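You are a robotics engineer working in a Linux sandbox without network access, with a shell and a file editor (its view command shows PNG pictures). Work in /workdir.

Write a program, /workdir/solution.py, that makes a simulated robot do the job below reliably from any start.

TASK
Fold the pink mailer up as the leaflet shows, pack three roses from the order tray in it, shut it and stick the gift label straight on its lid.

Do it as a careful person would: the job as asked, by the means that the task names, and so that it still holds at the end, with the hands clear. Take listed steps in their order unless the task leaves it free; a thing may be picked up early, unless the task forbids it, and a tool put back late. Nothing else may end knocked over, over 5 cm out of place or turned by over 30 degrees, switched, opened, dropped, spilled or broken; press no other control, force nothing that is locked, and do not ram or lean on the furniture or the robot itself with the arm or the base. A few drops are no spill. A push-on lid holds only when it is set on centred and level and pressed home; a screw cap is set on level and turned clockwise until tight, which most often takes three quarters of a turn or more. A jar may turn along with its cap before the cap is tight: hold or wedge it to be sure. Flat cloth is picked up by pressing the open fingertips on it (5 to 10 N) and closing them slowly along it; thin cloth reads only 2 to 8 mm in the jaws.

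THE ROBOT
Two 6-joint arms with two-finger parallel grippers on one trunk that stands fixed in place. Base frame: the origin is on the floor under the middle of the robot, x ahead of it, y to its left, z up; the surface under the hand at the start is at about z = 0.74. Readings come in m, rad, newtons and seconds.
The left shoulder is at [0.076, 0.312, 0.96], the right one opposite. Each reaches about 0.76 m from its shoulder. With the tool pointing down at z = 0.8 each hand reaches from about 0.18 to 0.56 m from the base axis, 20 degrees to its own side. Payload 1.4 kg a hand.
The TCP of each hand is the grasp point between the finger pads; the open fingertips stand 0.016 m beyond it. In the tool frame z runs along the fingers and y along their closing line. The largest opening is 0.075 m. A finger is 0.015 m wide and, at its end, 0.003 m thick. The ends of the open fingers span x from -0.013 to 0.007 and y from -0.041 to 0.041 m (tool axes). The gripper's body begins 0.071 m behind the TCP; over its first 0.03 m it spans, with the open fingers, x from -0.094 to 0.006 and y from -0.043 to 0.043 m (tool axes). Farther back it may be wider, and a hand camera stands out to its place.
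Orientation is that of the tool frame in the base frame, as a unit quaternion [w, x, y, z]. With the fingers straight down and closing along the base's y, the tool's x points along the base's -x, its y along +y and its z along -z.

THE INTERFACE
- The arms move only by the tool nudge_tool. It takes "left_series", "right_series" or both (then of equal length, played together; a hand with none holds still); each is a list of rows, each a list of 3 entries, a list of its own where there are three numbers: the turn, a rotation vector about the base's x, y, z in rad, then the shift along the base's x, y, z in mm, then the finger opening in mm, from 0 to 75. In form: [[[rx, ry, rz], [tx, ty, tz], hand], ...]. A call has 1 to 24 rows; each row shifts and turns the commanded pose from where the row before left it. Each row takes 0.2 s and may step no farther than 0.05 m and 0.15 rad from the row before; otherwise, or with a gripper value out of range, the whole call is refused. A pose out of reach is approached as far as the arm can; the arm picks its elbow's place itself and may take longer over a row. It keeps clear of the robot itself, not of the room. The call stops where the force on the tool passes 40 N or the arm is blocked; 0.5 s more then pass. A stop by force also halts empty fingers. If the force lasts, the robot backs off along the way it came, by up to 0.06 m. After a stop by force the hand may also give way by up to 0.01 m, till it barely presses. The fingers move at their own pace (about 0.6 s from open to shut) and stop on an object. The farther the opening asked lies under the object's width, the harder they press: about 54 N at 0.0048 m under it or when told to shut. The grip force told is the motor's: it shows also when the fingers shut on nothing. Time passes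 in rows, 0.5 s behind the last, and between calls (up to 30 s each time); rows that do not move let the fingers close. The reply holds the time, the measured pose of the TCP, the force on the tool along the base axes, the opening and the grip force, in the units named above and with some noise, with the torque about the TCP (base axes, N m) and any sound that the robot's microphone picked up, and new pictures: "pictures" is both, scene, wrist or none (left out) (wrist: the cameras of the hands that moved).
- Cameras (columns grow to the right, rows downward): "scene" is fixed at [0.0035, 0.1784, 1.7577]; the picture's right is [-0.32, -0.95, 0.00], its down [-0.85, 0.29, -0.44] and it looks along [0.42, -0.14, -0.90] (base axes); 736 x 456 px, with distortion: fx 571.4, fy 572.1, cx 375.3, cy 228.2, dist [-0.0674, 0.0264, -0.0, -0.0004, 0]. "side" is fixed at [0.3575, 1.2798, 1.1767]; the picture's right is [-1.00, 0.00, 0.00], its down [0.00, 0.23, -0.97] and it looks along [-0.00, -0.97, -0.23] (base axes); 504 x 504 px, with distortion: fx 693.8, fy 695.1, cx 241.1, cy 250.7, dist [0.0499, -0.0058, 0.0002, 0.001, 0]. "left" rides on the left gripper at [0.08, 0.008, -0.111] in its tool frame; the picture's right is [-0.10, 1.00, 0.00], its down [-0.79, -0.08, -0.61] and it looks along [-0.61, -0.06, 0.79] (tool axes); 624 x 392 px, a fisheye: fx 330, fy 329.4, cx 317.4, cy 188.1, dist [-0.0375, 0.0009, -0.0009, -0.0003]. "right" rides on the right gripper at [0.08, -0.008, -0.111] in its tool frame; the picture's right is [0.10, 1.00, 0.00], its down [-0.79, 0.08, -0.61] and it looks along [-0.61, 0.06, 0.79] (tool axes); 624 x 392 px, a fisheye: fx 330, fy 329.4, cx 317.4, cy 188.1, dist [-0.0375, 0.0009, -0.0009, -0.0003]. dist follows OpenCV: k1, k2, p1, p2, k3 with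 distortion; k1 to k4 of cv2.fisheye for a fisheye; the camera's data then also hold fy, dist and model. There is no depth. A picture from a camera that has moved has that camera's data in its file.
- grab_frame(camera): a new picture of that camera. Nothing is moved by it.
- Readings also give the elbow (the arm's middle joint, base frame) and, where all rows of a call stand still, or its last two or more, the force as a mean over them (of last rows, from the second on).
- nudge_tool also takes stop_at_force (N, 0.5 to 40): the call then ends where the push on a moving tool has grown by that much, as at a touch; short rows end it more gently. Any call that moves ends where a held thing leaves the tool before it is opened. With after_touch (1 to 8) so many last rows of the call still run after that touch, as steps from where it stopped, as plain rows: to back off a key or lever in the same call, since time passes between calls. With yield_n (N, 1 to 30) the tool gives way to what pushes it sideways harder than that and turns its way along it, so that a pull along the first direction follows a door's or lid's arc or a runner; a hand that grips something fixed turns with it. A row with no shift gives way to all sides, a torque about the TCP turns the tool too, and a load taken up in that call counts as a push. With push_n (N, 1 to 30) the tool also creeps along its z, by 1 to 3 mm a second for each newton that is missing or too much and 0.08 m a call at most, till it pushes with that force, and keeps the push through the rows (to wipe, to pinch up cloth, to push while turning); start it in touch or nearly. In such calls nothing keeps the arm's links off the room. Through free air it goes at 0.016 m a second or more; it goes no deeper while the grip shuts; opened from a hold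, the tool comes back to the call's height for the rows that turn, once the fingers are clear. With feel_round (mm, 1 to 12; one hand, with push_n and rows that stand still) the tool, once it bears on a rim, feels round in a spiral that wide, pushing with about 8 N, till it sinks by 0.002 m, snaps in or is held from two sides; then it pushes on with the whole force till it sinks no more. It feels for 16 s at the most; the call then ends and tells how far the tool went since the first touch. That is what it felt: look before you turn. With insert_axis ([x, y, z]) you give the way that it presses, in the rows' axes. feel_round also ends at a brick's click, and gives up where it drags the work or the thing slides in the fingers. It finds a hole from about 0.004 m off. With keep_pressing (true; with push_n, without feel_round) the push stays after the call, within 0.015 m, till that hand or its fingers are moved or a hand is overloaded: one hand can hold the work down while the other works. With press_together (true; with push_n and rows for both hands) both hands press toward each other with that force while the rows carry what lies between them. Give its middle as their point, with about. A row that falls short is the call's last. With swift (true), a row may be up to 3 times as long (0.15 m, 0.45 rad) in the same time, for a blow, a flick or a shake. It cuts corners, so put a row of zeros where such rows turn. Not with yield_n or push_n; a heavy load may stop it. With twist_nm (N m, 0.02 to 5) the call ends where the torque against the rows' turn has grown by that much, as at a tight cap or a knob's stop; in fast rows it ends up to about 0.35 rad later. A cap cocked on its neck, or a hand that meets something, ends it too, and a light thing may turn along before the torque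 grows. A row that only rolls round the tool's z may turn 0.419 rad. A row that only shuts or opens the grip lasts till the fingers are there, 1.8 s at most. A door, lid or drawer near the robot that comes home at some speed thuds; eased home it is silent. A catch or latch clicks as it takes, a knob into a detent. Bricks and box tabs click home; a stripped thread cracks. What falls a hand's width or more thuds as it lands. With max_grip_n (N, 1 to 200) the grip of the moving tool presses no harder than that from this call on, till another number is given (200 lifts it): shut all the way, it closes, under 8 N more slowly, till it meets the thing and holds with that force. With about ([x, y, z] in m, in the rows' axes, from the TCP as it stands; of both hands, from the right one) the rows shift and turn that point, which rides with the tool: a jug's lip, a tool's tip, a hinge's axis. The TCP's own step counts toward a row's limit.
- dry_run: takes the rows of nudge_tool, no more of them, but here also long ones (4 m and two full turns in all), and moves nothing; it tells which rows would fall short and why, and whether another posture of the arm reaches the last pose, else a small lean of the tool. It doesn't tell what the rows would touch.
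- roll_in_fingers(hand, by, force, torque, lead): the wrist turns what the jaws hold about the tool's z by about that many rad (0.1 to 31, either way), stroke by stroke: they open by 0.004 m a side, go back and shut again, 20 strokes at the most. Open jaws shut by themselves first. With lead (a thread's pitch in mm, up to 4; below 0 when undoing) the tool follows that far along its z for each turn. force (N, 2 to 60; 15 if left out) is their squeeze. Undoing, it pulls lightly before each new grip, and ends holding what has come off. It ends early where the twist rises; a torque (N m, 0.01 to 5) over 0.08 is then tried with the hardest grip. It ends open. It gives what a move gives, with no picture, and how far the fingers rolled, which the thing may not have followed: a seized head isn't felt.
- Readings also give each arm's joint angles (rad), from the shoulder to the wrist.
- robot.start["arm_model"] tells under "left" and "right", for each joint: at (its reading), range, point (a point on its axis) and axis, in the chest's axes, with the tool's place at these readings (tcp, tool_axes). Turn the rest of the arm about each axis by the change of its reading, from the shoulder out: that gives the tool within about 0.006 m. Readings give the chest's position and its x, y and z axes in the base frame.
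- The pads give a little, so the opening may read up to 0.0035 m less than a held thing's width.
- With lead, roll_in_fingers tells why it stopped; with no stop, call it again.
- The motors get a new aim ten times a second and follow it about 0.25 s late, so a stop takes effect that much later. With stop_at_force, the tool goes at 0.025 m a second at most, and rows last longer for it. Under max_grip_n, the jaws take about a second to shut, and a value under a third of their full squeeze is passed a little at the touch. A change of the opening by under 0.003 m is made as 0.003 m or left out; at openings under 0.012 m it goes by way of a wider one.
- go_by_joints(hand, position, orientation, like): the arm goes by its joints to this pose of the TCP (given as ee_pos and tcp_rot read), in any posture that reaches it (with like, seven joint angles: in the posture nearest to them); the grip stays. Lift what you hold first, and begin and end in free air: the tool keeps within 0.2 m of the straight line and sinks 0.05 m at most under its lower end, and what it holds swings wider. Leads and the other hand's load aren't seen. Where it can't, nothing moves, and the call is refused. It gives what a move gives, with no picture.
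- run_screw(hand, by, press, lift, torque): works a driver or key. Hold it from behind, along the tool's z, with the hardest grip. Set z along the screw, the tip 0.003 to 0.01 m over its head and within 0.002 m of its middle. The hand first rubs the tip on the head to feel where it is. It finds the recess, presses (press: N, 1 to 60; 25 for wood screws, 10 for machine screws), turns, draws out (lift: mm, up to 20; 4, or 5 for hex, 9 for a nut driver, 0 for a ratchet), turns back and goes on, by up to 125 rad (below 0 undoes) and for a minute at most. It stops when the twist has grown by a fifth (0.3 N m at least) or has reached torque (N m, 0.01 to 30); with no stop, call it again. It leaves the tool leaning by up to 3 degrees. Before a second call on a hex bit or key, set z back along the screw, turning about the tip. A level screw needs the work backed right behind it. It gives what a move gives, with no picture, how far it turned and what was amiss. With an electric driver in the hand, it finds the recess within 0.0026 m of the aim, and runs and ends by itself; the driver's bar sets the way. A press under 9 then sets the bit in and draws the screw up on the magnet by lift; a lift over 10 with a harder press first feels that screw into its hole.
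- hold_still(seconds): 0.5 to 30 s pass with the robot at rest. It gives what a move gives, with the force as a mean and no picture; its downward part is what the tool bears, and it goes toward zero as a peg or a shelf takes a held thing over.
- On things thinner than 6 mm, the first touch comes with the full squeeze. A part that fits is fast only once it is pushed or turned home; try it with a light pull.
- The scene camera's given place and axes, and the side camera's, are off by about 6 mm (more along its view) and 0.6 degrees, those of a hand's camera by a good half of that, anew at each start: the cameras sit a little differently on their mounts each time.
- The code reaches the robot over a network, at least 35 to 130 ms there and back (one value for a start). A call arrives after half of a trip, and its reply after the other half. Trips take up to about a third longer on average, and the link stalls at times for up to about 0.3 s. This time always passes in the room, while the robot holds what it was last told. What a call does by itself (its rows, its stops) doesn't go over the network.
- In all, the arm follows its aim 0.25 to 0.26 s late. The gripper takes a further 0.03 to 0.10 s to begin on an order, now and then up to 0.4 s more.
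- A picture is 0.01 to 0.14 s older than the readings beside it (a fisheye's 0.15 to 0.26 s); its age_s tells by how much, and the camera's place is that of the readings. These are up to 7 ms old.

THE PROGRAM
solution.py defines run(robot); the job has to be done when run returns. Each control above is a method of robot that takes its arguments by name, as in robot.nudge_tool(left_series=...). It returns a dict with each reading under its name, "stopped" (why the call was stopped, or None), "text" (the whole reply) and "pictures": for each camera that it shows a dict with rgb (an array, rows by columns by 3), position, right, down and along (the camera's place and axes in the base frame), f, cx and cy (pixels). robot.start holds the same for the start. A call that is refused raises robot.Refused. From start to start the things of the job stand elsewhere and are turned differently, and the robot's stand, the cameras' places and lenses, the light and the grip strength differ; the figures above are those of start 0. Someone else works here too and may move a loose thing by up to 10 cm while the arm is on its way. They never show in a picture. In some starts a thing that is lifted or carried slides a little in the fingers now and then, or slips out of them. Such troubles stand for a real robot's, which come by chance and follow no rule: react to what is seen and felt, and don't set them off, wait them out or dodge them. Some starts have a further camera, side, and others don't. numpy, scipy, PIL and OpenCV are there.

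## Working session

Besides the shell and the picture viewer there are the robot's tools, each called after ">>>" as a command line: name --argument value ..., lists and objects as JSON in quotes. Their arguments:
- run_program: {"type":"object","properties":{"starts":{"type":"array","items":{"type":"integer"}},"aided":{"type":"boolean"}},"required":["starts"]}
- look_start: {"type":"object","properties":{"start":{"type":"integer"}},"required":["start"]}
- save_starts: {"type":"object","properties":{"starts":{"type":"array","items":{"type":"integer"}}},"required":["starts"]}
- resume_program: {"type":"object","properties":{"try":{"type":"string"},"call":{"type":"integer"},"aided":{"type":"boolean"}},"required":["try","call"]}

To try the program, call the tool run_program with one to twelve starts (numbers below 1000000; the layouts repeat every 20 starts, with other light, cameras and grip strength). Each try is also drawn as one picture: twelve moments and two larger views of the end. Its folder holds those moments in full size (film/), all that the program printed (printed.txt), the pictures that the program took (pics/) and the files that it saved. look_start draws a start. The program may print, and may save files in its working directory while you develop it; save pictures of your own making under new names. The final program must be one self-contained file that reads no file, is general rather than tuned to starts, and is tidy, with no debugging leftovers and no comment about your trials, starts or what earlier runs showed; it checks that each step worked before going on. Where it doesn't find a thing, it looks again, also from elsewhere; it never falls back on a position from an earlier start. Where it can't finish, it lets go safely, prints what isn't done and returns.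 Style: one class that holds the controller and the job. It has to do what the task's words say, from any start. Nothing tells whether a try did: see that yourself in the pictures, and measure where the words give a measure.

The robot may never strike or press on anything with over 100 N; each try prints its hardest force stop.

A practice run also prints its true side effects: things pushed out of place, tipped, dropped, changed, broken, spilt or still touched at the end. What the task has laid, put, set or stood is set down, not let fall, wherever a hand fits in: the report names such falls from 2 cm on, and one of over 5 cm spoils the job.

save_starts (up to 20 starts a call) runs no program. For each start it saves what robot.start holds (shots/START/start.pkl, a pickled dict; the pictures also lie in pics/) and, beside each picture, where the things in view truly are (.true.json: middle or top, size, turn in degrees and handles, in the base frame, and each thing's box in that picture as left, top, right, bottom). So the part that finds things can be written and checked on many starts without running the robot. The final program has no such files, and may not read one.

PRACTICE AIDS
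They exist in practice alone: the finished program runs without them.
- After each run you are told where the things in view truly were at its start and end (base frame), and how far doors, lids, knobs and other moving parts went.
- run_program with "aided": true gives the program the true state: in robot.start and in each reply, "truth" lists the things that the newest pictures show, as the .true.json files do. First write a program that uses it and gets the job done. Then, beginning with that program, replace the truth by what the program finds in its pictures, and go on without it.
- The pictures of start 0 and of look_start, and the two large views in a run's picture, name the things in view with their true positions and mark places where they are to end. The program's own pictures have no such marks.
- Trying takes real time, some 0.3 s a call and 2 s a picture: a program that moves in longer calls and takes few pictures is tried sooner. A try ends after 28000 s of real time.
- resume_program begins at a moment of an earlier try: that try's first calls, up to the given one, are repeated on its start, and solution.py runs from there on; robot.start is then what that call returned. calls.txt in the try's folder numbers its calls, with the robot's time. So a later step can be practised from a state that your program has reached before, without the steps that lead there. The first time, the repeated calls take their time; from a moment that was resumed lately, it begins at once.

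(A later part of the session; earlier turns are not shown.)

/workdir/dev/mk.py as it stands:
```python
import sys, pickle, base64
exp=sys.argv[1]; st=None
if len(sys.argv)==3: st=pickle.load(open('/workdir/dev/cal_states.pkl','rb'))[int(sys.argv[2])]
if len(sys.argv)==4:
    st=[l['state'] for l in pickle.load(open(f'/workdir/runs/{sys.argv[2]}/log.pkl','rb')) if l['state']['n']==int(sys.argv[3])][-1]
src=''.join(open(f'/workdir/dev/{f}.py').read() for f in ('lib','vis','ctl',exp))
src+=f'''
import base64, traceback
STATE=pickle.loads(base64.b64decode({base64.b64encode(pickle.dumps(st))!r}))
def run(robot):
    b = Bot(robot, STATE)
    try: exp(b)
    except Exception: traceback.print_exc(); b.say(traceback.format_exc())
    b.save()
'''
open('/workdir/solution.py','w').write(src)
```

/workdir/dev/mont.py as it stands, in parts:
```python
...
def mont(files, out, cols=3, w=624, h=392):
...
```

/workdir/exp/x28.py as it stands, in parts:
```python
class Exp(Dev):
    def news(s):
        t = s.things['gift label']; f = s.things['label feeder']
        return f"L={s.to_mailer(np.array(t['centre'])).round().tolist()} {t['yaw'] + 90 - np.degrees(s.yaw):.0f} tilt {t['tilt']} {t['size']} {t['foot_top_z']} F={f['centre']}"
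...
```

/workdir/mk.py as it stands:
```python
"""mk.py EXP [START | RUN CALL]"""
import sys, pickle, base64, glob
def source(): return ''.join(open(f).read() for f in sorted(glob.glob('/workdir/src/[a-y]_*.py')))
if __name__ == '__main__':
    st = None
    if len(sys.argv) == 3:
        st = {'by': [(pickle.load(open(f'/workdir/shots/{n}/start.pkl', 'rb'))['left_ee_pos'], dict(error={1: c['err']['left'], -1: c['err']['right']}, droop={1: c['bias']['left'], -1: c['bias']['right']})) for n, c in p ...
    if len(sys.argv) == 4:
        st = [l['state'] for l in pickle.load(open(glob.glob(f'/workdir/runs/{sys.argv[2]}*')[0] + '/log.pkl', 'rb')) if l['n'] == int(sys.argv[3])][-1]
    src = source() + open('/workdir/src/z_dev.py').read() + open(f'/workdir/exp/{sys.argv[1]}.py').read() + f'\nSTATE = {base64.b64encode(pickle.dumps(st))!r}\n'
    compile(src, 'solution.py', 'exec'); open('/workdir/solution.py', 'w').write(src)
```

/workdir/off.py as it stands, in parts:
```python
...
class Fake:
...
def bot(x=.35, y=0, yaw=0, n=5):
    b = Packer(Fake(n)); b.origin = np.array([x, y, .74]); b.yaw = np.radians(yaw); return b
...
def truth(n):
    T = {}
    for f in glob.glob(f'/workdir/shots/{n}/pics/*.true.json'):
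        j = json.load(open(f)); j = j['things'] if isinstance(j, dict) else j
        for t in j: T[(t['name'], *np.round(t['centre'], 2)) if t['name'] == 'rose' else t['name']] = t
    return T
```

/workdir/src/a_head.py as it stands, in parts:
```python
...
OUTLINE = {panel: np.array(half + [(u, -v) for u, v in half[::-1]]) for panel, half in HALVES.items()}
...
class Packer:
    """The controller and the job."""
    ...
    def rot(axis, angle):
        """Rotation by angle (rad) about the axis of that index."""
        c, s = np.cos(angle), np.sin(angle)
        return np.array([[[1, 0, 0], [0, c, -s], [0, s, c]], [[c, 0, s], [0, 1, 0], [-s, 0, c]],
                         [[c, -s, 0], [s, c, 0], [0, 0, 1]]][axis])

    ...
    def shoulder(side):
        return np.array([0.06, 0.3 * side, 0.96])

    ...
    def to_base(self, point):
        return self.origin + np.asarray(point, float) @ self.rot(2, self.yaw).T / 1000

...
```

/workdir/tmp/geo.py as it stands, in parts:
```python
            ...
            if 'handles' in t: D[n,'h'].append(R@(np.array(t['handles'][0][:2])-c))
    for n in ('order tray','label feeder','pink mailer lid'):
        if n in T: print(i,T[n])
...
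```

View /workdir/tmp/a.png

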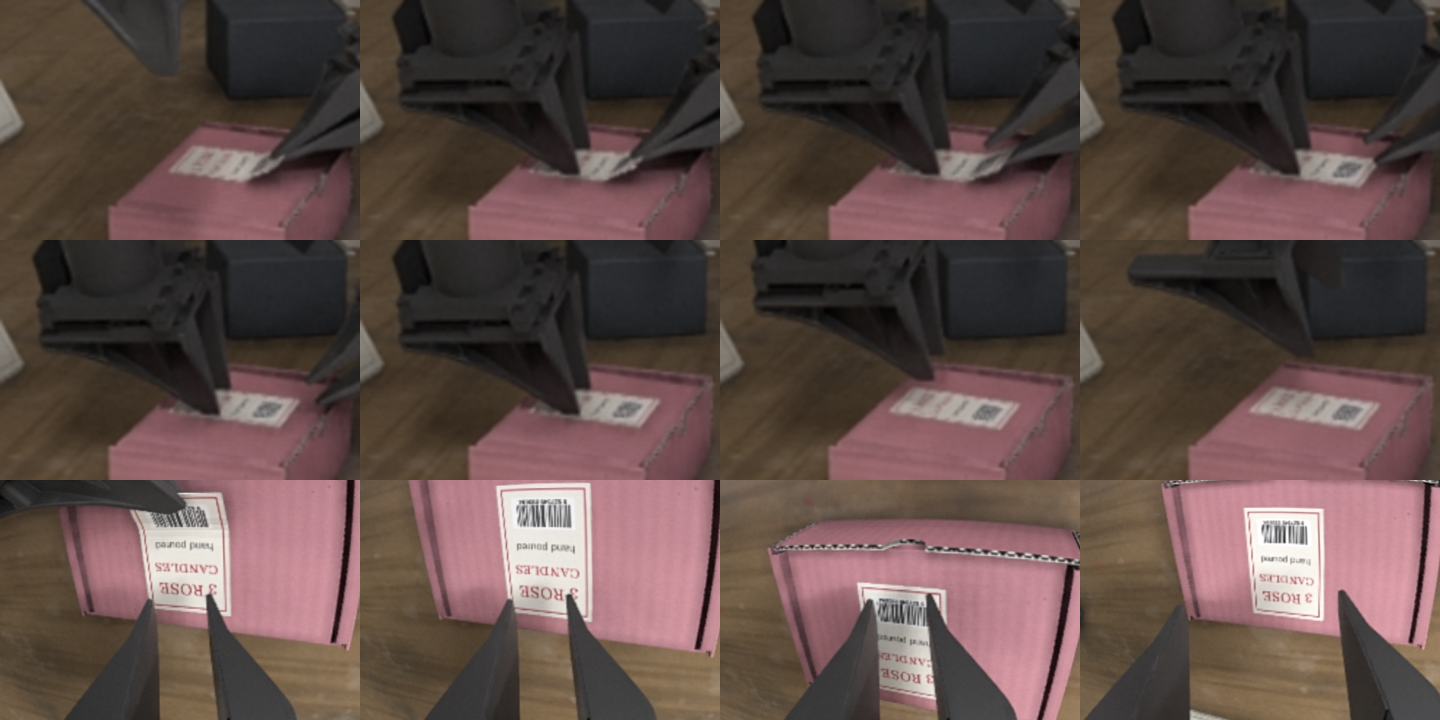

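```bash
cd /workdir && cat dev/vis.py dev/calib.py dev/e3.py dev/mont.py; ls runs | head -20 | tr '\n' ' '
```

```text
from scipy.optimize import least_squares
def cam_pose(pic): return np.array(pic['position'], float), Rot.from_matrix(np.array([pic['right'], pic['down'], pic['along']], float).T).as_matrix()
def project(pic, X):
    d = pic['dist']; x, y, z = X[..., 0], X[..., 1], X[..., 2]
    if pic['model'] == 'fisheye':
        r = np.hypot(x, y) + 1e-12; t = np.arctan2(r, z); t2 = t * t
        k = t * (1 + t2 * (d[0] + t2 * (d[1] + t2 * (d[2] + t2 * d[3])))) / r
        a, b = x * k, y * k
    else:
        a, b = x / z, y / z; r2 = a * a + b * b; k = 1 + r2 * (d[0] + r2 * (d[1] + r2 * d[4]))
        a, b = a * k + 2 * d[2] * a * b + d[3] * (r2 + 2 * a * a), b * k + d[2] * (r2 + 2 * b * b) + 2 * d[3] * a * b
    return np.stack([pic['f'] * a + pic['cx'], pic['fy'] * b + pic['cy']], -1)
def true_pose(truth):
    T = {t['name']: t for t in truth}; m = T['pink mailer']
    K = {'front wall': (-54, 0), 'back wall': (54, 0), 'left outer wall': (0, 88.3), 'right outer wall': (0, -88.3)}
    if all(abs(t.get('now', 0)) < 2 for t in truth):
        K.update({'left inner wall': (0, 152.1), 'right inner wall': (0, -152.1), 'left wall top': (0, 145.3), 'right wall top': (0, -145.3), 'left front ear': (-83.3, 85), 'right front ear': (-83.3, -85), 'left back ear': (83.3, 85), 'right back ear': (83.3, -85), 'lid': (111.3, 0)})
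    a = [(0, 0)]; b = [m['centre'][:2]]
    for k, v in K.items():
        if 'pink mailer ' + k in T: a.append(v); b.append(T['pink mailer ' + k]['pivot'][:2])
    a = np.array(a) / 1000 @ [1, 1j]; b = np.array(b) @ [1, 1j]
    y0 = rad(m['yaw'] + 90)
    y = np.angle(np.sum((b - b.mean()) * np.conj(a - a.mean())) + 0.003 * np.exp(1j * y0))
    c = b.mean() - a.mean() * np.exp(1j * y)
    return np.array([c.real, c.imag, 0.74]), y
HALF = [(-110.7, 11), (-110.7, 85), (-109, 85.1), (-107, 110), (-92, 134.5), (-60, 134.5), (-55, 134.6), (-55, 145.3), (-51, 145.4), (-51, 152), (-48.5, 207), (48.5, 207), (51, 152), (51, 145.4), (55, 145.3), (55, 134.6), (60, 134.5), (92, 134.5), (107, 110), (109, 85),
        (114, 82), (121, 96), (136, 111), (158, 125), (192, 125), (207, 78), (215.5, 77.5), (215.6, 73), (247, 72), (256, 69), (263, 62), (266.5, 52), (266.5, 0)]
def samples(poly, step, closed=False):
    P = np.array(poly, float); Q = np.roll(P, -1, 0)
    if not closed: P, Q = P[:-1], Q[:-1]
    X, N = [], []
    for a, b in zip(P, Q):
        L = np.linalg.norm(b - a)
        if L < 7: continue
        t = (b - a) / L
        for s in np.linspace(3, L - 3, max(1, int(L / step))): X.append(a + t * s); N.append([-t[1], t[0]])
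    return np.array(X), np.array(N)
def flat_model(step=4):
    X, N = samples(HALF, step)
    for s in (1, -1):
        for u in (20, 24, 28, 32, 36):
            X = np.vstack([X, [s * u, 79.2], [s * u, 83.8]]); N = np.vstack([N, [0, 1], [0, -1]])
    X = np.vstack([X, X * [1, -1]]); N = np.vstack([N, N * [1, -1]])
    return np.c_[X / 1000, np.full(len(X), 0.0025)], np.c_[N, np.zeros(len(N))]
def find_edges(pic, uv, n, reach):
    im = pic['rgb'].astype(np.float32); H, W = im.shape[:2]
    t = np.arange(-reach - 3, reach + 3.01, 0.5)
    g = (uv[:, None] + n[:, None] * t[None, :, None]).astype(np.float32)
    c = cv2.remap(im, g[..., 0], g[..., 1], cv2.INTER_LINEAR, borderMode=cv2.BORDER_REPLICATE)
    f = c[..., 0] + c[..., 2] - 2 * c[..., 1]; s = c.sum(-1) + 20
    d = (f[:, 3:-9] + f[:, 4:-8] + f[:, 5:-7] - f[:, 7:-5] - f[:, 8:-4] - f[:, 9:-3]) / 3
    r = f / s
    ok = (r[:, :-12] > 0.08) & (r[:, :-12] < 0.35) & (s[:, 12:] > 0.33 * s[:, :-12])
    sc = d / s[:, :-12] * ok
    i = np.clip(np.argmax(sc * (1 - 0.3 * np.abs(t[6:-6]) / reach), 1), 1, sc.shape[1] - 2); k = np.arange(len(uv))
    a, b, e = d[k, i - 1], d[k, i], d[k, i + 1]
    off = t[6:-6][i] + 0.5 * np.clip(0.5 * (a - e) / np.minimum(a - 2 * b + e, -1e-6), -1, 1)
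    q = uv + n * off[:, None]
    return q, (sc[k, i] > 0.035) & (q[:, 0] > 3) & (q[:, 0] < W - 4) & (q[:, 1] > 3) & (q[:, 1] < H - 4)
def fit_flat(pic, p, R, reaches=(40, 30, 20, 12, 6, 3, 3)):
    X, N = flat_model()
    for reach in reaches:
        uv = project(pic, (X - p) @ R); tv = project(pic, (X + 1e-4 * np.cross([0, 0, 1], N) - p) @ R) - uv
        n = tv[:, ::-1] * [1, -1]; n /= np.linalg.norm(n, axis=1)[:, None]
        n *= np.sign(np.sum(n * (project(pic, (X + 1e-4 * N - p) @ R) - uv), 1))[:, None]
        q, ok = find_edges(pic, uv, n, reach)
        if pic['model'] == 'fisheye': ok &= ~((q[:, 1] > 140) & (np.abs(q[:, 0] - 317) < 12 + (q[:, 1] - 140) * 0.7)) & (q[:, 1] < 300)
        f = lambda x: np.sum((project(pic, (X[ok] - p - x[:3]) @ rm(x[3:]) @ R) - q[ok]) * n[ok], 1)
        s = least_squares(f, np.zeros(6), loss='cauchy', f_scale=reach / 5, x_scale=[1, 1, 1, 4, 4, 4])
        p = p + s.x[:3]; R = rm(s.x[3:]) @ R
    return p, R, ok.sum(), np.median(np.abs(s.fun))
exec(open('dev/lib.py').read()); exec(open('dev/vis.py').read()); exec(open('dev/ctl.py').read())
D=pickle.load(open('tmp/cal.pkl','rb')); out={}
for (r,h),L in D.items():
    Q=np.array([l['q'] for l in L]);E=np.array([l['qc']-l['q'] for l in L])[1:];dq=np.diff(Q,axis=0); bias=[]
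    for j in range(6):
        k=np.abs(dq[:,j])>0.03; bias.append(np.linalg.lstsq(np.c_[np.sign(dq[k,j]),np.ones(k.sum())],E[k,j])[0][1])
    bias=np.array(bias)*[0,1,1,.7,0,0]
    L=[l for l in L if l['e']<0.5 and l['n']>100]
    def res(x):
        o=[]
        for l in L:
            P,RR=true_cam(h,l['q'],np.clip((l['qc']-l['q']-bias)/band(h,l['q']),-1,1),x)
            o.append(np.r_[(P+RR[:,2]*.2-l['p']-l['R'][:,2]*.2)/.0004,deg(rv(RR@l['R'].T))/.1])
        return np.r_[np.ravel(o),(x-E0)/ESD]
    s=least_squares(res,E0,x_scale=ESD); print(r,h,np.std(s.fun[:-35]),np.round(s.x*1000,1).tolist())
    d=out.setdefault(r,dict(err={},bias={})); d['err'][h]=s.x; d['bias'][h]=bias
pickle.dump(out,open('dev/cal_states.pkl','wb'))
def run(robot):
    b = Bot(robot); A = np.array
    m = [t for t in robot.start['truth'] if t['name'] == 'pink mailer'][0]; c = A(m['centre'])
    rng = np.random.default_rng(1)
    park = {'left': (A([0.28, 0.42, 0.97]), R0, 0), 'right': (A([0.28, -0.42, 0.97]), R0, 0)}
    b.go(**park)
    for h in ('right', 'left'):
        P = []
        while len(P) < 20:
            R = Rz(rng.uniform(-3, 3)) @ Ry(rng.uniform(-0.4, 0.6)) @ Rx(rng.uniform(-0.6, 0.6)) @ R0
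            look = R @ A([-0.3, 0, 0.95])
            cam = c + rng.uniform(-0.05, 0.05, 3) * [1, 1, 0] - look * rng.uniform(0.2, 0.36)
            p = cam - R @ A([0.08, 0, -0.111])
            W = p - R @ TOOL
            if margin(h, p, R) < 0.12 or p[2] < 0.82 or max(p[0], W[0], cam[0]) > c[0] + 0.13 or min(p[0], W[0], cam[0]) < 0.2: continue
            P.append((p, R, ik(h, p, R)))
        q = joints(h, b.o[h + '_joint angles'])
        while P:
            i = int(np.argmin([np.abs(x[2] - q).max() for x in P])); p, R, q1 = P.pop(i)
            b.go(**{h: [(*fk(h, q + (q1 - q) * t), 0) for t in (0.33, 0.66, 1)]}, hold=4, pictures='wrist', tag='cal')
            q = q1
        q1 = ik(h, *park[h][:2])
        b.go(**{h: [(*fk(h, q + (q1 - q) * t), 0) for t in (0.33, 0.66, 1)]})
    b.grab('scene')
    b.save()
import sys, glob, cv2, numpy as np, os
def mont(files, out, cols=3, w=624, h=392):
    ims=[]
    for f in files:
        im=cv2.imread(f) if isinstance(f,str) else f
        s=min(w/im.shape[1],h/im.shape[0]); im=cv2.resize(im,None,fx=s,fy=s,interpolation=cv2.INTER_AREA if s<1 else cv2.INTER_CUBIC)
        c=np.zeros((h,w,3),np.uint8); c[:im.shape[0],:im.shape[1]]=im[:h,:w]
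        if isinstance(f,str): cv2.putText(c,os.path.basename(f)[:-4],(5,h-8),0,0.5,(0,255,0),1)
        ims.append(c)
    while len(ims)%cols: ims.append(ims[0]*0)
    cv2.imwrite(out,np.vstack([np.hstack(ims[i:i+cols]) for i in range(0,len(ims),cols)]))
if __name__=='__main__':
    cols=int(os.environ.get('C',3)); s=float(os.environ.get('S',1))
    mont(sys.argv[2:],sys.argv[1],cols,int(624*s),int(392*s))
002_start5 003_start5 004_start15 004_start17 004_start5 005_start5 006_start5 007_start5 008_start5 009_start5 010_start5 011_start5 012_start5 013_start5 014_start5 015_start5 016_start5 017_start5 018_start5 019_start5 
```

```bash
cd /workdir && cat > tmp/m.py <<'E'
import sys, glob, cv2; sys.path.insert(0, '/workdir/dev'); from mont import mont
mont([f'/workdir/shots/{n}/pics/' + sorted(x.split('/')[-1] for x in glob.glob(f'/workdir/shots/{n}/pics/*scene.png'))[0] for n in range(20)], '/workdir/tmp/a.png', 4, 480, 298)
E
python3 tmp/m.py; cat > tmp/t1.py <<'E'
from off import *
ims = []
for n in range(20):
    T = truth(n); im = np.full((300, 400, 3), 255, np.uint8); px = lambda p: np.c_[200 - 280 * p[:, 1], 300 - 300 * p[:, 0]].round().astype(np.int32)
    for k, t in T.items():
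        if t['name'] == 'pink mailer':
            b = bot(*t['centre'][:2], t['yaw'] + 90)
            for o in OUTLINE.values(): cv2.polylines(im, [px(b.to_base(np.c_[o, 0 * o[:, 0]]))], True, (200, 0, 200))
        elif not t['name'].startswith('pink') and 'size' in t:
            c = np.array([[1, 1, 0], [1, -1, 0], [-1, -1, 0], [-1, 1, 0]]) * t['size'] / 2 @ Packer.rot(2, np.radians(t['yaw'])).T + t['centre']
            cv2.polylines(im, [px(c)], True, {'rose': (0, 0, 255), 'order tray': (150, 150, 0), 'label feeder': (0, 0, 0)}.get(t['name'], (0, 150, 0)))
    for s in (1, -1): cv2.circle(im, tuple(px(Packer.shoulder(s)[None])[0].tolist()), 5, (255, 0, 0), -1)
    cv2.drawMarker(im, tuple(px(np.array([[.38, 0]]))[0].tolist()), (255, 0, 0)); cv2.putText(im, str(n), (5, 20), 0, .7, (0, 0, 0)); cv2.rectangle(im, (0, 0), (399, 299), (0, 0, 0)); ims.append(im)
    st = Fake(n).start['pictures']; print(n, list(st), np.round(st['scene']['position'], 2).tolist(), st['scene']['rgb'].shape[:2], round(st['scene']['f']), st['left']['rgb'].shape[:2], round(st['left']['f']), sorted({t['name'] for t in T.values() if not t['name'].startswith(('pink', 'rose', 'gift', 'order', 'label', 'mailer'))}), T.get('pink mailer', {}).get('size'))
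cv2.imwrite('tmp/b.png', np.vstack([np.hstack(ims[i:i + 5]) for i in range(0, 20, 5)]))
E
./py tmp/t1.py
```

```text
0 ['scene', 'right', 'left', 'side'] [0.0, 0.18, 1.76] (456, 736) 571 (392, 624) 330 [] [0.176, 0.108, 0.003]
1 ['scene', 'right', 'left', 'side'] [0.09, 0.04, 1.78] (456, 736) 421 (392, 624) 330 [] [0.176, 0.108, 0.003]
2 ['scene', 'right', 'left', 'side'] [0.23, 0.05, 1.83] (456, 736) 337 (392, 624) 330 [] [0.176, 0.108, 0.003]
3 ['scene', 'right', 'left', 'side'] [0.3, -0.04, 1.81] (456, 736) 320 (392, 624) 330 [] [0.176, 0.108, 0.003]
4 ['scene', 'right', 'left', 'side'] [0.08, -0.15, 1.8] (456, 736) 429 (392, 624) 330 [] [0.176, 0.108, 0.003]
5 ['scene', 'right', 'left', 'side'] [0.39, 0.15, 1.83] (456, 736) 374 (392, 624) 330 [] [0.176, 0.108, 0.003]
6 ['scene', 'right', 'left', 'side'] [0.04, 0.33, 2.1] (456, 736) 488 (392, 624) 330 [] [0.176, 0.108, 0.003]
7 ['scene', 'right', 'left', 'side'] [0.27, 0.06, 1.86] (456, 736) 369 (392, 624) 330 [] [0.176, 0.108, 0.003]
8 ['scene', 'right', 'left', 'side'] [0.29, 0.45, 2.21] (456, 736) 542 (392, 624) 330 [] [0.176, 0.108, 0.003]
9 ['scene', 'right', 'left', 'side'] [0.04, -0.23, 1.76] (456, 736) 510 (392, 624) 330 [] [0.176, 0.108, 0.003]
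10 ['scene', 'right', 'left', 'side'] [0.54, 0.18, 2.2] (456, 736) 517 (392, 624) 330 [] [0.176, 0.108, 0.003]
11 ['scene', 'right', 'left', 'side'] [0.25, 0.16, 1.87] (456, 736) 404 (392, 624) 330 [] [0.176, 0.108, 0.003]
12 ['scene', 'right', 'left', 'side'] [0.32, -0.22, 1.83] (456, 736) 368 (392, 624) 330 [] [0.176, 0.108, 0.003]
13 ['scene', 'right', 'left', 'side'] [0.31, -0.1, 1.83] (456, 736) 527 (392, 624) 330 [] [0.176, 0.108, 0.003]
14 ['scene', 'right', 'left', 'side'] [0.13, 0.16, 1.8] (456, 736) 566 (392, 624) 330 [] [0.176, 0.108, 0.003]
15 ['scene', 'right', 'left', 'side'] [0.1, -0.1, 1.75] (456, 736) 506 (392, 624) 330 [] [0.176, 0.108, 0.003]
16 ['scene', 'right', 'left', 'side'] [0.21, 0.03, 1.82] (456, 736) 504 (392, 624) 330 [] [0.176, 0.108, 0.003]
17 ['scene', 'right', 'left', 'side'] [0.18, 0.21, 1.82] (456, 736) 442 (392, 624) 330 [] [0.176, 0.108, 0.003]
18 ['scene', 'right', 'left', 'side'] [0.71, 0.08, 1.72] (456, 736) 435 (392, 624) 330 [] [0.176, 0.108, 0.003]
19 ['scene', 'right', 'left', 'side'] [0.05, -0.09, 1.72] (456, 736) 571 (392, 624) 330 [] [0.176, 0.108, 0.003]
```

View /workdir/tmp/a.png

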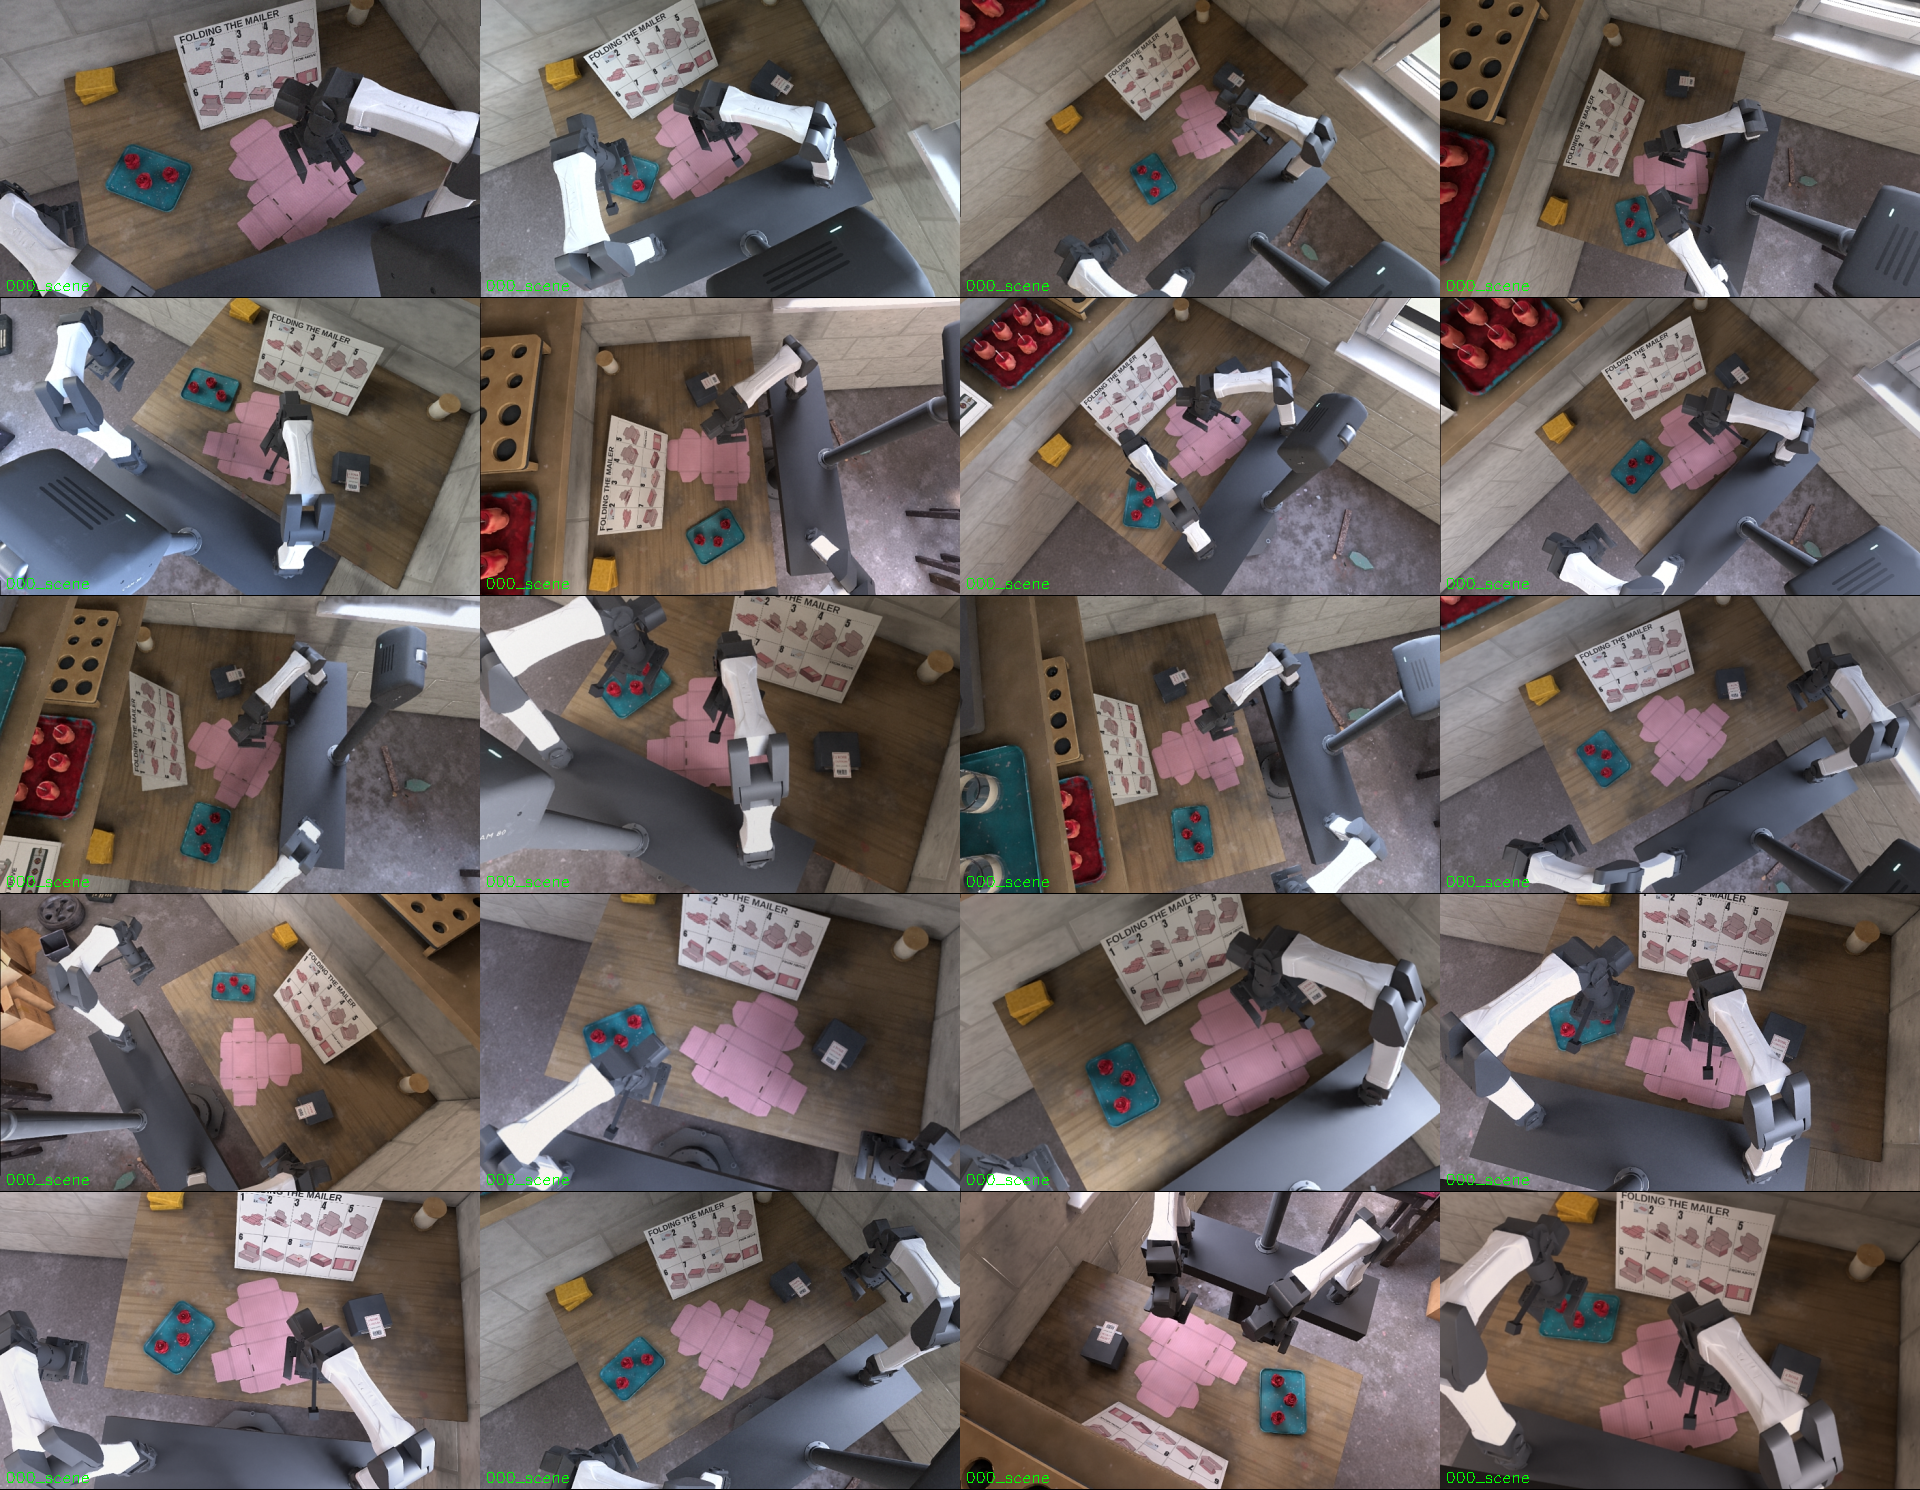

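View /workdir/tmp/b.png

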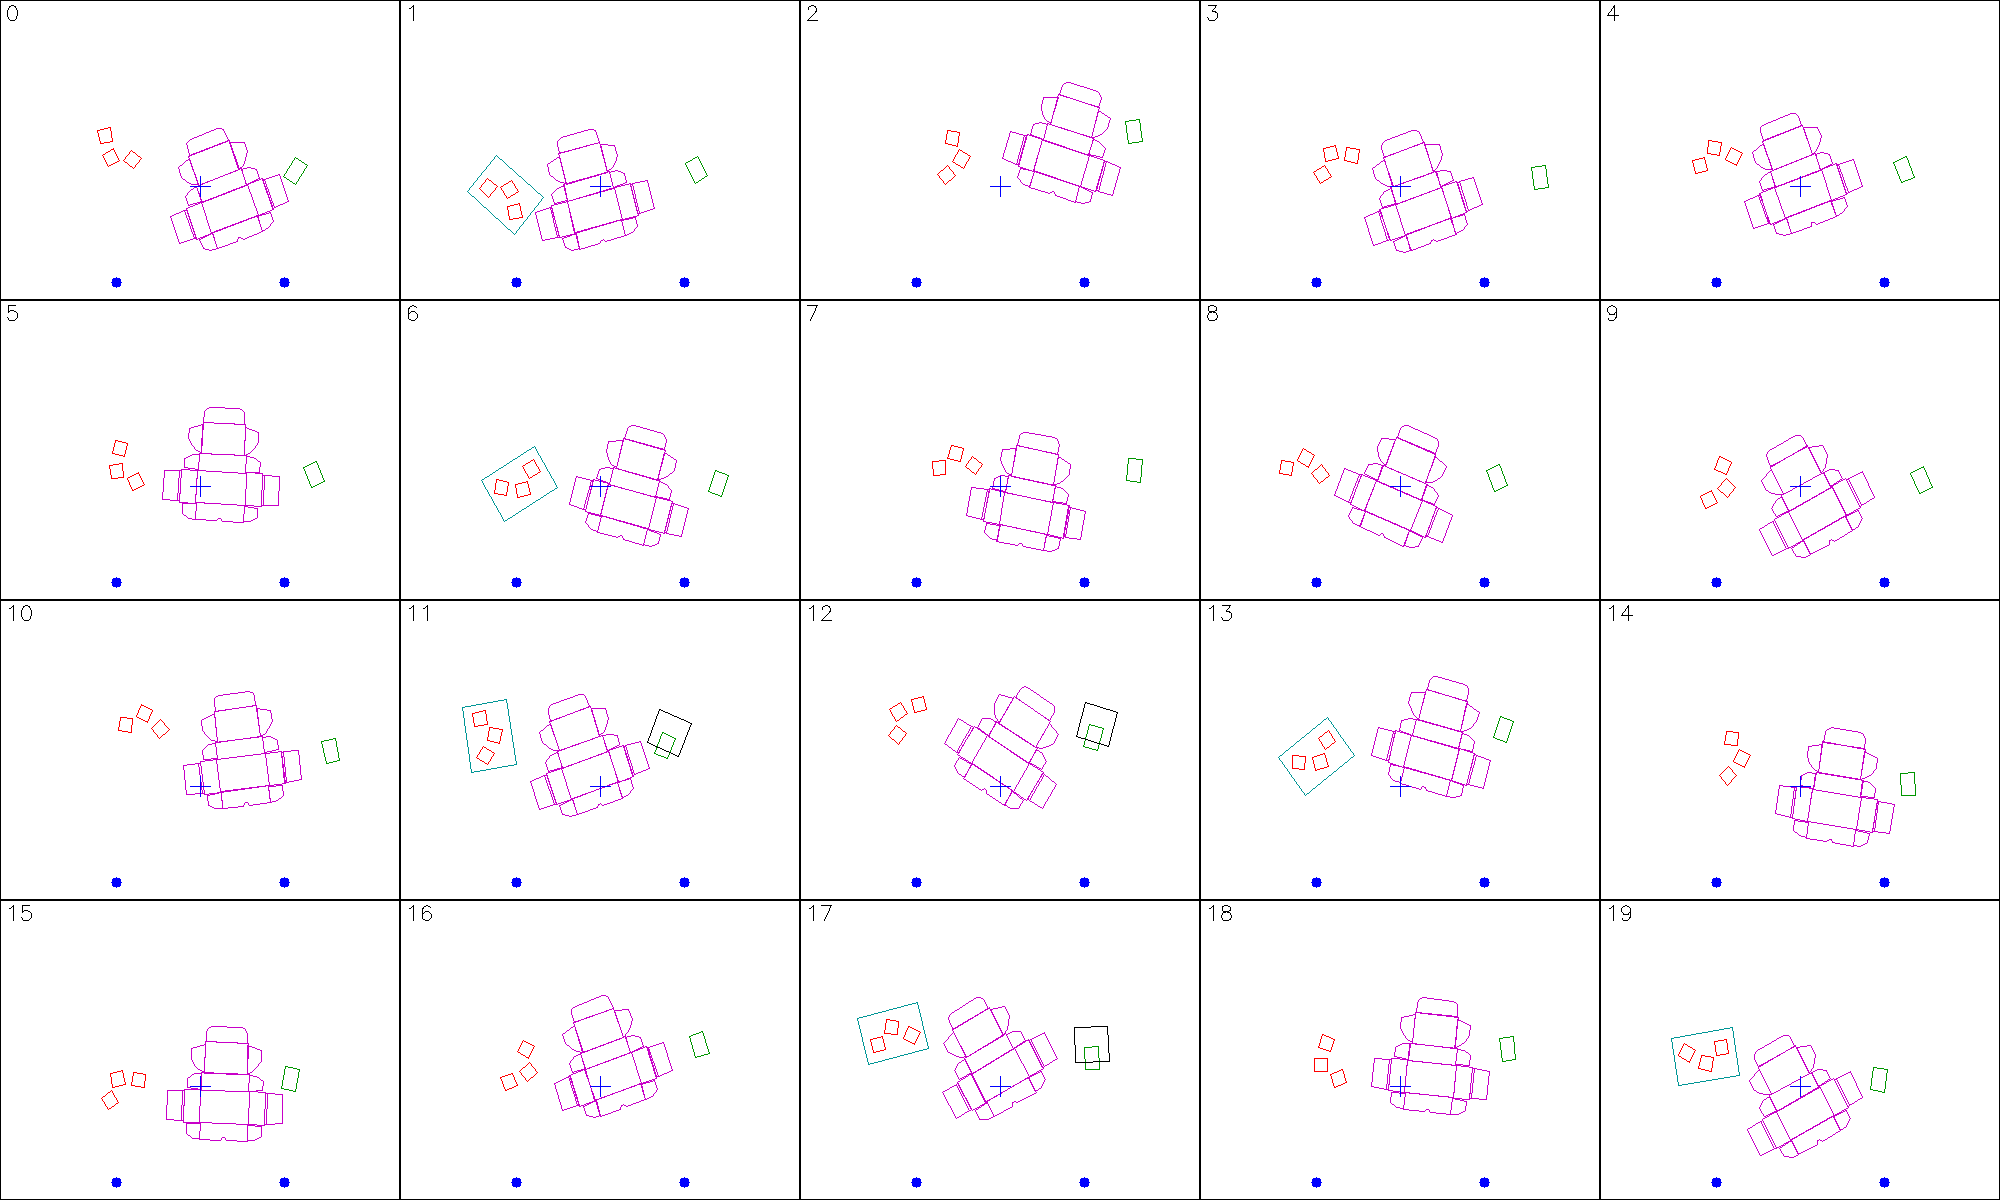

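```bash
cd /workdir && for f in x6 x7 x10 x11 x12; do echo "#### $f"; cat exp/$f.py; done; for r in 036 037 038 039 040 041 042 043 044; do for d in runs/$r*; do echo $d $(head -1 $d/log.txt | cut -c1-40) ... $(tail -1 $d/log.txt | cut -c1-60); done; done
```

```text
#### x6
class Exp(Dev):
    def exp(s):
        h = RIGHT; o = LEFT; W = ('wall', BACK); t = s.true[W]
        s.go(h, s.at(h, (150, 60, 200), (0, -25, 35)), s.on_raised_front(h, t, t, 60, 90, speed=25), s.on_raised_front(h, t, t, 60), tag='straddle')
        s.go(h, s.on_raised_front(h, t, t), hold=4, tag='grip', pictures='wrist'); s.snap('side')
        s.go(h, *[s.on_raised_front(h, t * (1 - x), t + (90 - t) * x, push=3 + 10 * (x == 1)) for x in np.linspace(.1, 1, 10)], tag='down', pictures='wrist'); s.snap('side')
        s.sync()
        for end in (BACK, FRONT):
            P = s.path_fold_ear(o, end)
            s.go(o, P[0]._replace(point=P[0].point + [0, .02, .07]), *P[:2], tag='ear in', pictures='wrist')
            s.go(o, *P[2:8], tag='ear90', pictures='wrist'); s.go(o, *P[8:12], tag='ear160', pictures='wrist'); s.snap('side')
            s.go(o, *P[12:], P[-1]._replace(point=P[-1].point + [0, .04, .07]), tag='ear out', pictures='wrist')
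        s.snap('side'); s.snap('right')
#### x7
class Exp(Dev):
    def exp(s):
        o = RIGHT; h = LEFT; s.snap('right'); s.sync()
        s.go(o, s.way[o]._replace(force=np.array([0, 0, -6.])))
        P = s.path_roll(h, -15, -8)
        for a, b in ((0, 3), (3, 6), (6, 9), (9, 11), (11, 13), (13, 15), (15, 18), (18, 22)):
            if not s.go(h, *P[a:b], tag='roll%d' % b, pictures='wrist'): return
            s.snap('right')
        s.go(h, P[-1]._replace(gap=40, finger=0), hold=3); s.release(h); s.snap('right')
        s.go(o, s.on_wall(o, FRONT, 90), s.on_wall(o, FRONT, 90, 50), hold=3); s.go(o, s.on_wall(o, FRONT, 90, 50, 100, 80)); s.snap('right'); s.snap('left')
#### x10
class Exp(Dev):
    def exp(s):
        h = RIGHT; o = LEFT; W = ('wall', BACK)
        def go(h, *P, **k):
            if not s.go(h, *P, pictures='wrist', **k): raise RuntimeError
        s.release(o, 120); go(o, s.at(o, (0, 230, 220))); s.sync(); w = s.true[W]
        go(h, s.on_lid(h, w + 25, 160, 170, speed=25), s.on_lid(h, w + 25, speed=25))
        for a in np.linspace(w - 10, w - 60, 5): go(h, s.on_lid(h, a, push=.5), tag='tip%d' % a)
        s.snap('side')
        t = s.things['pink mailer']['tilt']
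        go(o, s.on_wall(o, t, 60, 110, tilt=t, speed=30), s.on_wall(o, t, 60, 80, tilt=t, speed=25), s.on_wall(o, t, 60, tilt=t), tag='straddle')
        go(o, s.on_wall(o, t, tilt=t), hold=4, tag='grip'); s.snap('side')
        go(h, s.on_lid(h, w - 50), s.on_lid(h, w - 35, 160, 170, speed=25), s.at(h, (100, 200, 150), (0, 0, 40)), tag='away')
        go(o, *[s.on_wall(o, t + (90 - t) * x, push=3 + 7 * (x == 1), tilt=t * (1 - x)) for x in np.linspace(.1, 1, 10)], tag='down'); s.snap('side')
#### x11
class Exp(Dev):
    def exp(s):
        h = LEFT; o = RIGHT; W = ('wall', BACK)
        def go(h, *P, **k):
            if not s.go(h, *P, pictures='wrist', **k): raise RuntimeError
        s.sync()
        for end in (BACK, FRONT):
            P = s.path_fold_ear(h, end)
            go(h, s.aside(h), *P[:3]); go(h, *P[3:15], hold=8, tag='ear'); go(h, *P[15:], s.aside(h), tag='ear out')
        s.sync(); P = s.path_right_wall(h); go(h, *P[:2]); go(h, *P[2:5], tag='nudge'); go(h, *P[5:], s.aside(h), tag='away')
        s.sync(); hold = s.way[o]; P = s.path_roll(h)
        go(h, P[0])
        go(o, s.turned(hold._replace(force=hold.force * .3, speed=4), 0, 7 * h, (0, 88 * o, 0)), tag='tilt')
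        go(h, *P[1:3], tag='under')
        s.move({h: [P[3]], o: [hold._replace(speed=4)]}, pictures='wrist', tag='level')
        for a, b in ((4, 10), (10, 14), (14, 15)):
            go(h, *P[a:b], tag='roll%d' % b)
        s.sync()
        def w(v, z, out, f): return s.at(h, (-10, v, z), (0, -23, out), 56, (0, *f), -1, 4)
        go(h, w(64, 38, -2, (2, -3)), tag='a'); go(h, w(73, 28, -4, (3, -4)), tag='b'); go(h, w(79, 20, -5, (4, -5)), tag='c'); go(h, w(81, 14, -5, (7, -7)), tag='d')
        go(h, w(76, 20, -5, (0, 0)), w(65, 20, -5, (0, 0)), tag='off')
        s.snap('side')
#### x12
class Exp(Dev):
    def exp(s):
        h = LEFT; o = RIGHT; W = ('wall', BACK)
        def go(h, *P, **k):
            if not s.go(h, *P, pictures='wrist', **k): raise RuntimeError
        s.sync()
        def w(z, gap, f=0, u=-12): return s.at(h, (u, 85, z), (0, -25, 0), gap, (0, 0, -f), 0, 5)
        go(h, w(14, 0)); go(h, w(14, 12), hold=2, tag='loose')
        for g in (4, 8, 14):
            go(h, w(42, 12), tag='up'); go(h, w(42, 0), hold=6, max_grip_n=g, tag='grip%d' % g)
            go(h, w(40, 0, 1.5 * g), w(15, 0, 1.5 * g), tag='slide'); go(h, w(s.tip(h)[2], 0)); go(h, w(s.tip(h)[2], 12), hold=2, tag='loose')
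runs/036_start5 52 nudge l [44,111,120] d=[11,3,-1] F=[6 ... 67 snap side
runs/037_start5 54 l [-19,223,67] d=[-7,1,-3] F=[3,1,-1 ... 67 snap side
runs/038_start5 68 l [-23,86,12] d=[-11,1,-2] F=[-6,5,4 ...
runs/039_start5 46 more l [55,55,29] d=[5,3,3] F=[-5,2,2 ... 67 snap side l=0
runs/040_start15 1 l [60,180,150] d=[0,0,0] F=[-5,2,0] g ...
runs/040_start17 1 l [60,179,148] d=[0,-1,-2] F=[-3,3,-1 ... 10 off l [60,126,86] d=[1,-4,1] F=[2,-4,0] g=39.7 bw=21 lbe=
runs/041_start5 38 near(lbe:1 llw:6) l [78,114,23] d=[-2 ... 63 snap side l=0 llw=0
runs/042_start5 21 press r [8,-30,27] d=[3,-5,3] F=[6,-1 ...
runs/043_start5 24 back r [12,-203,181] d=[2,2,1] F=[4,- ... 45 ear out l [12,203,180] d=[2,-2,0] F=[-7,0,-2] g=0.0 box=(
runs/044_start5 35 snap side ... [ 0.398 -0.08 0.74 ] -0.03541801562544642
```

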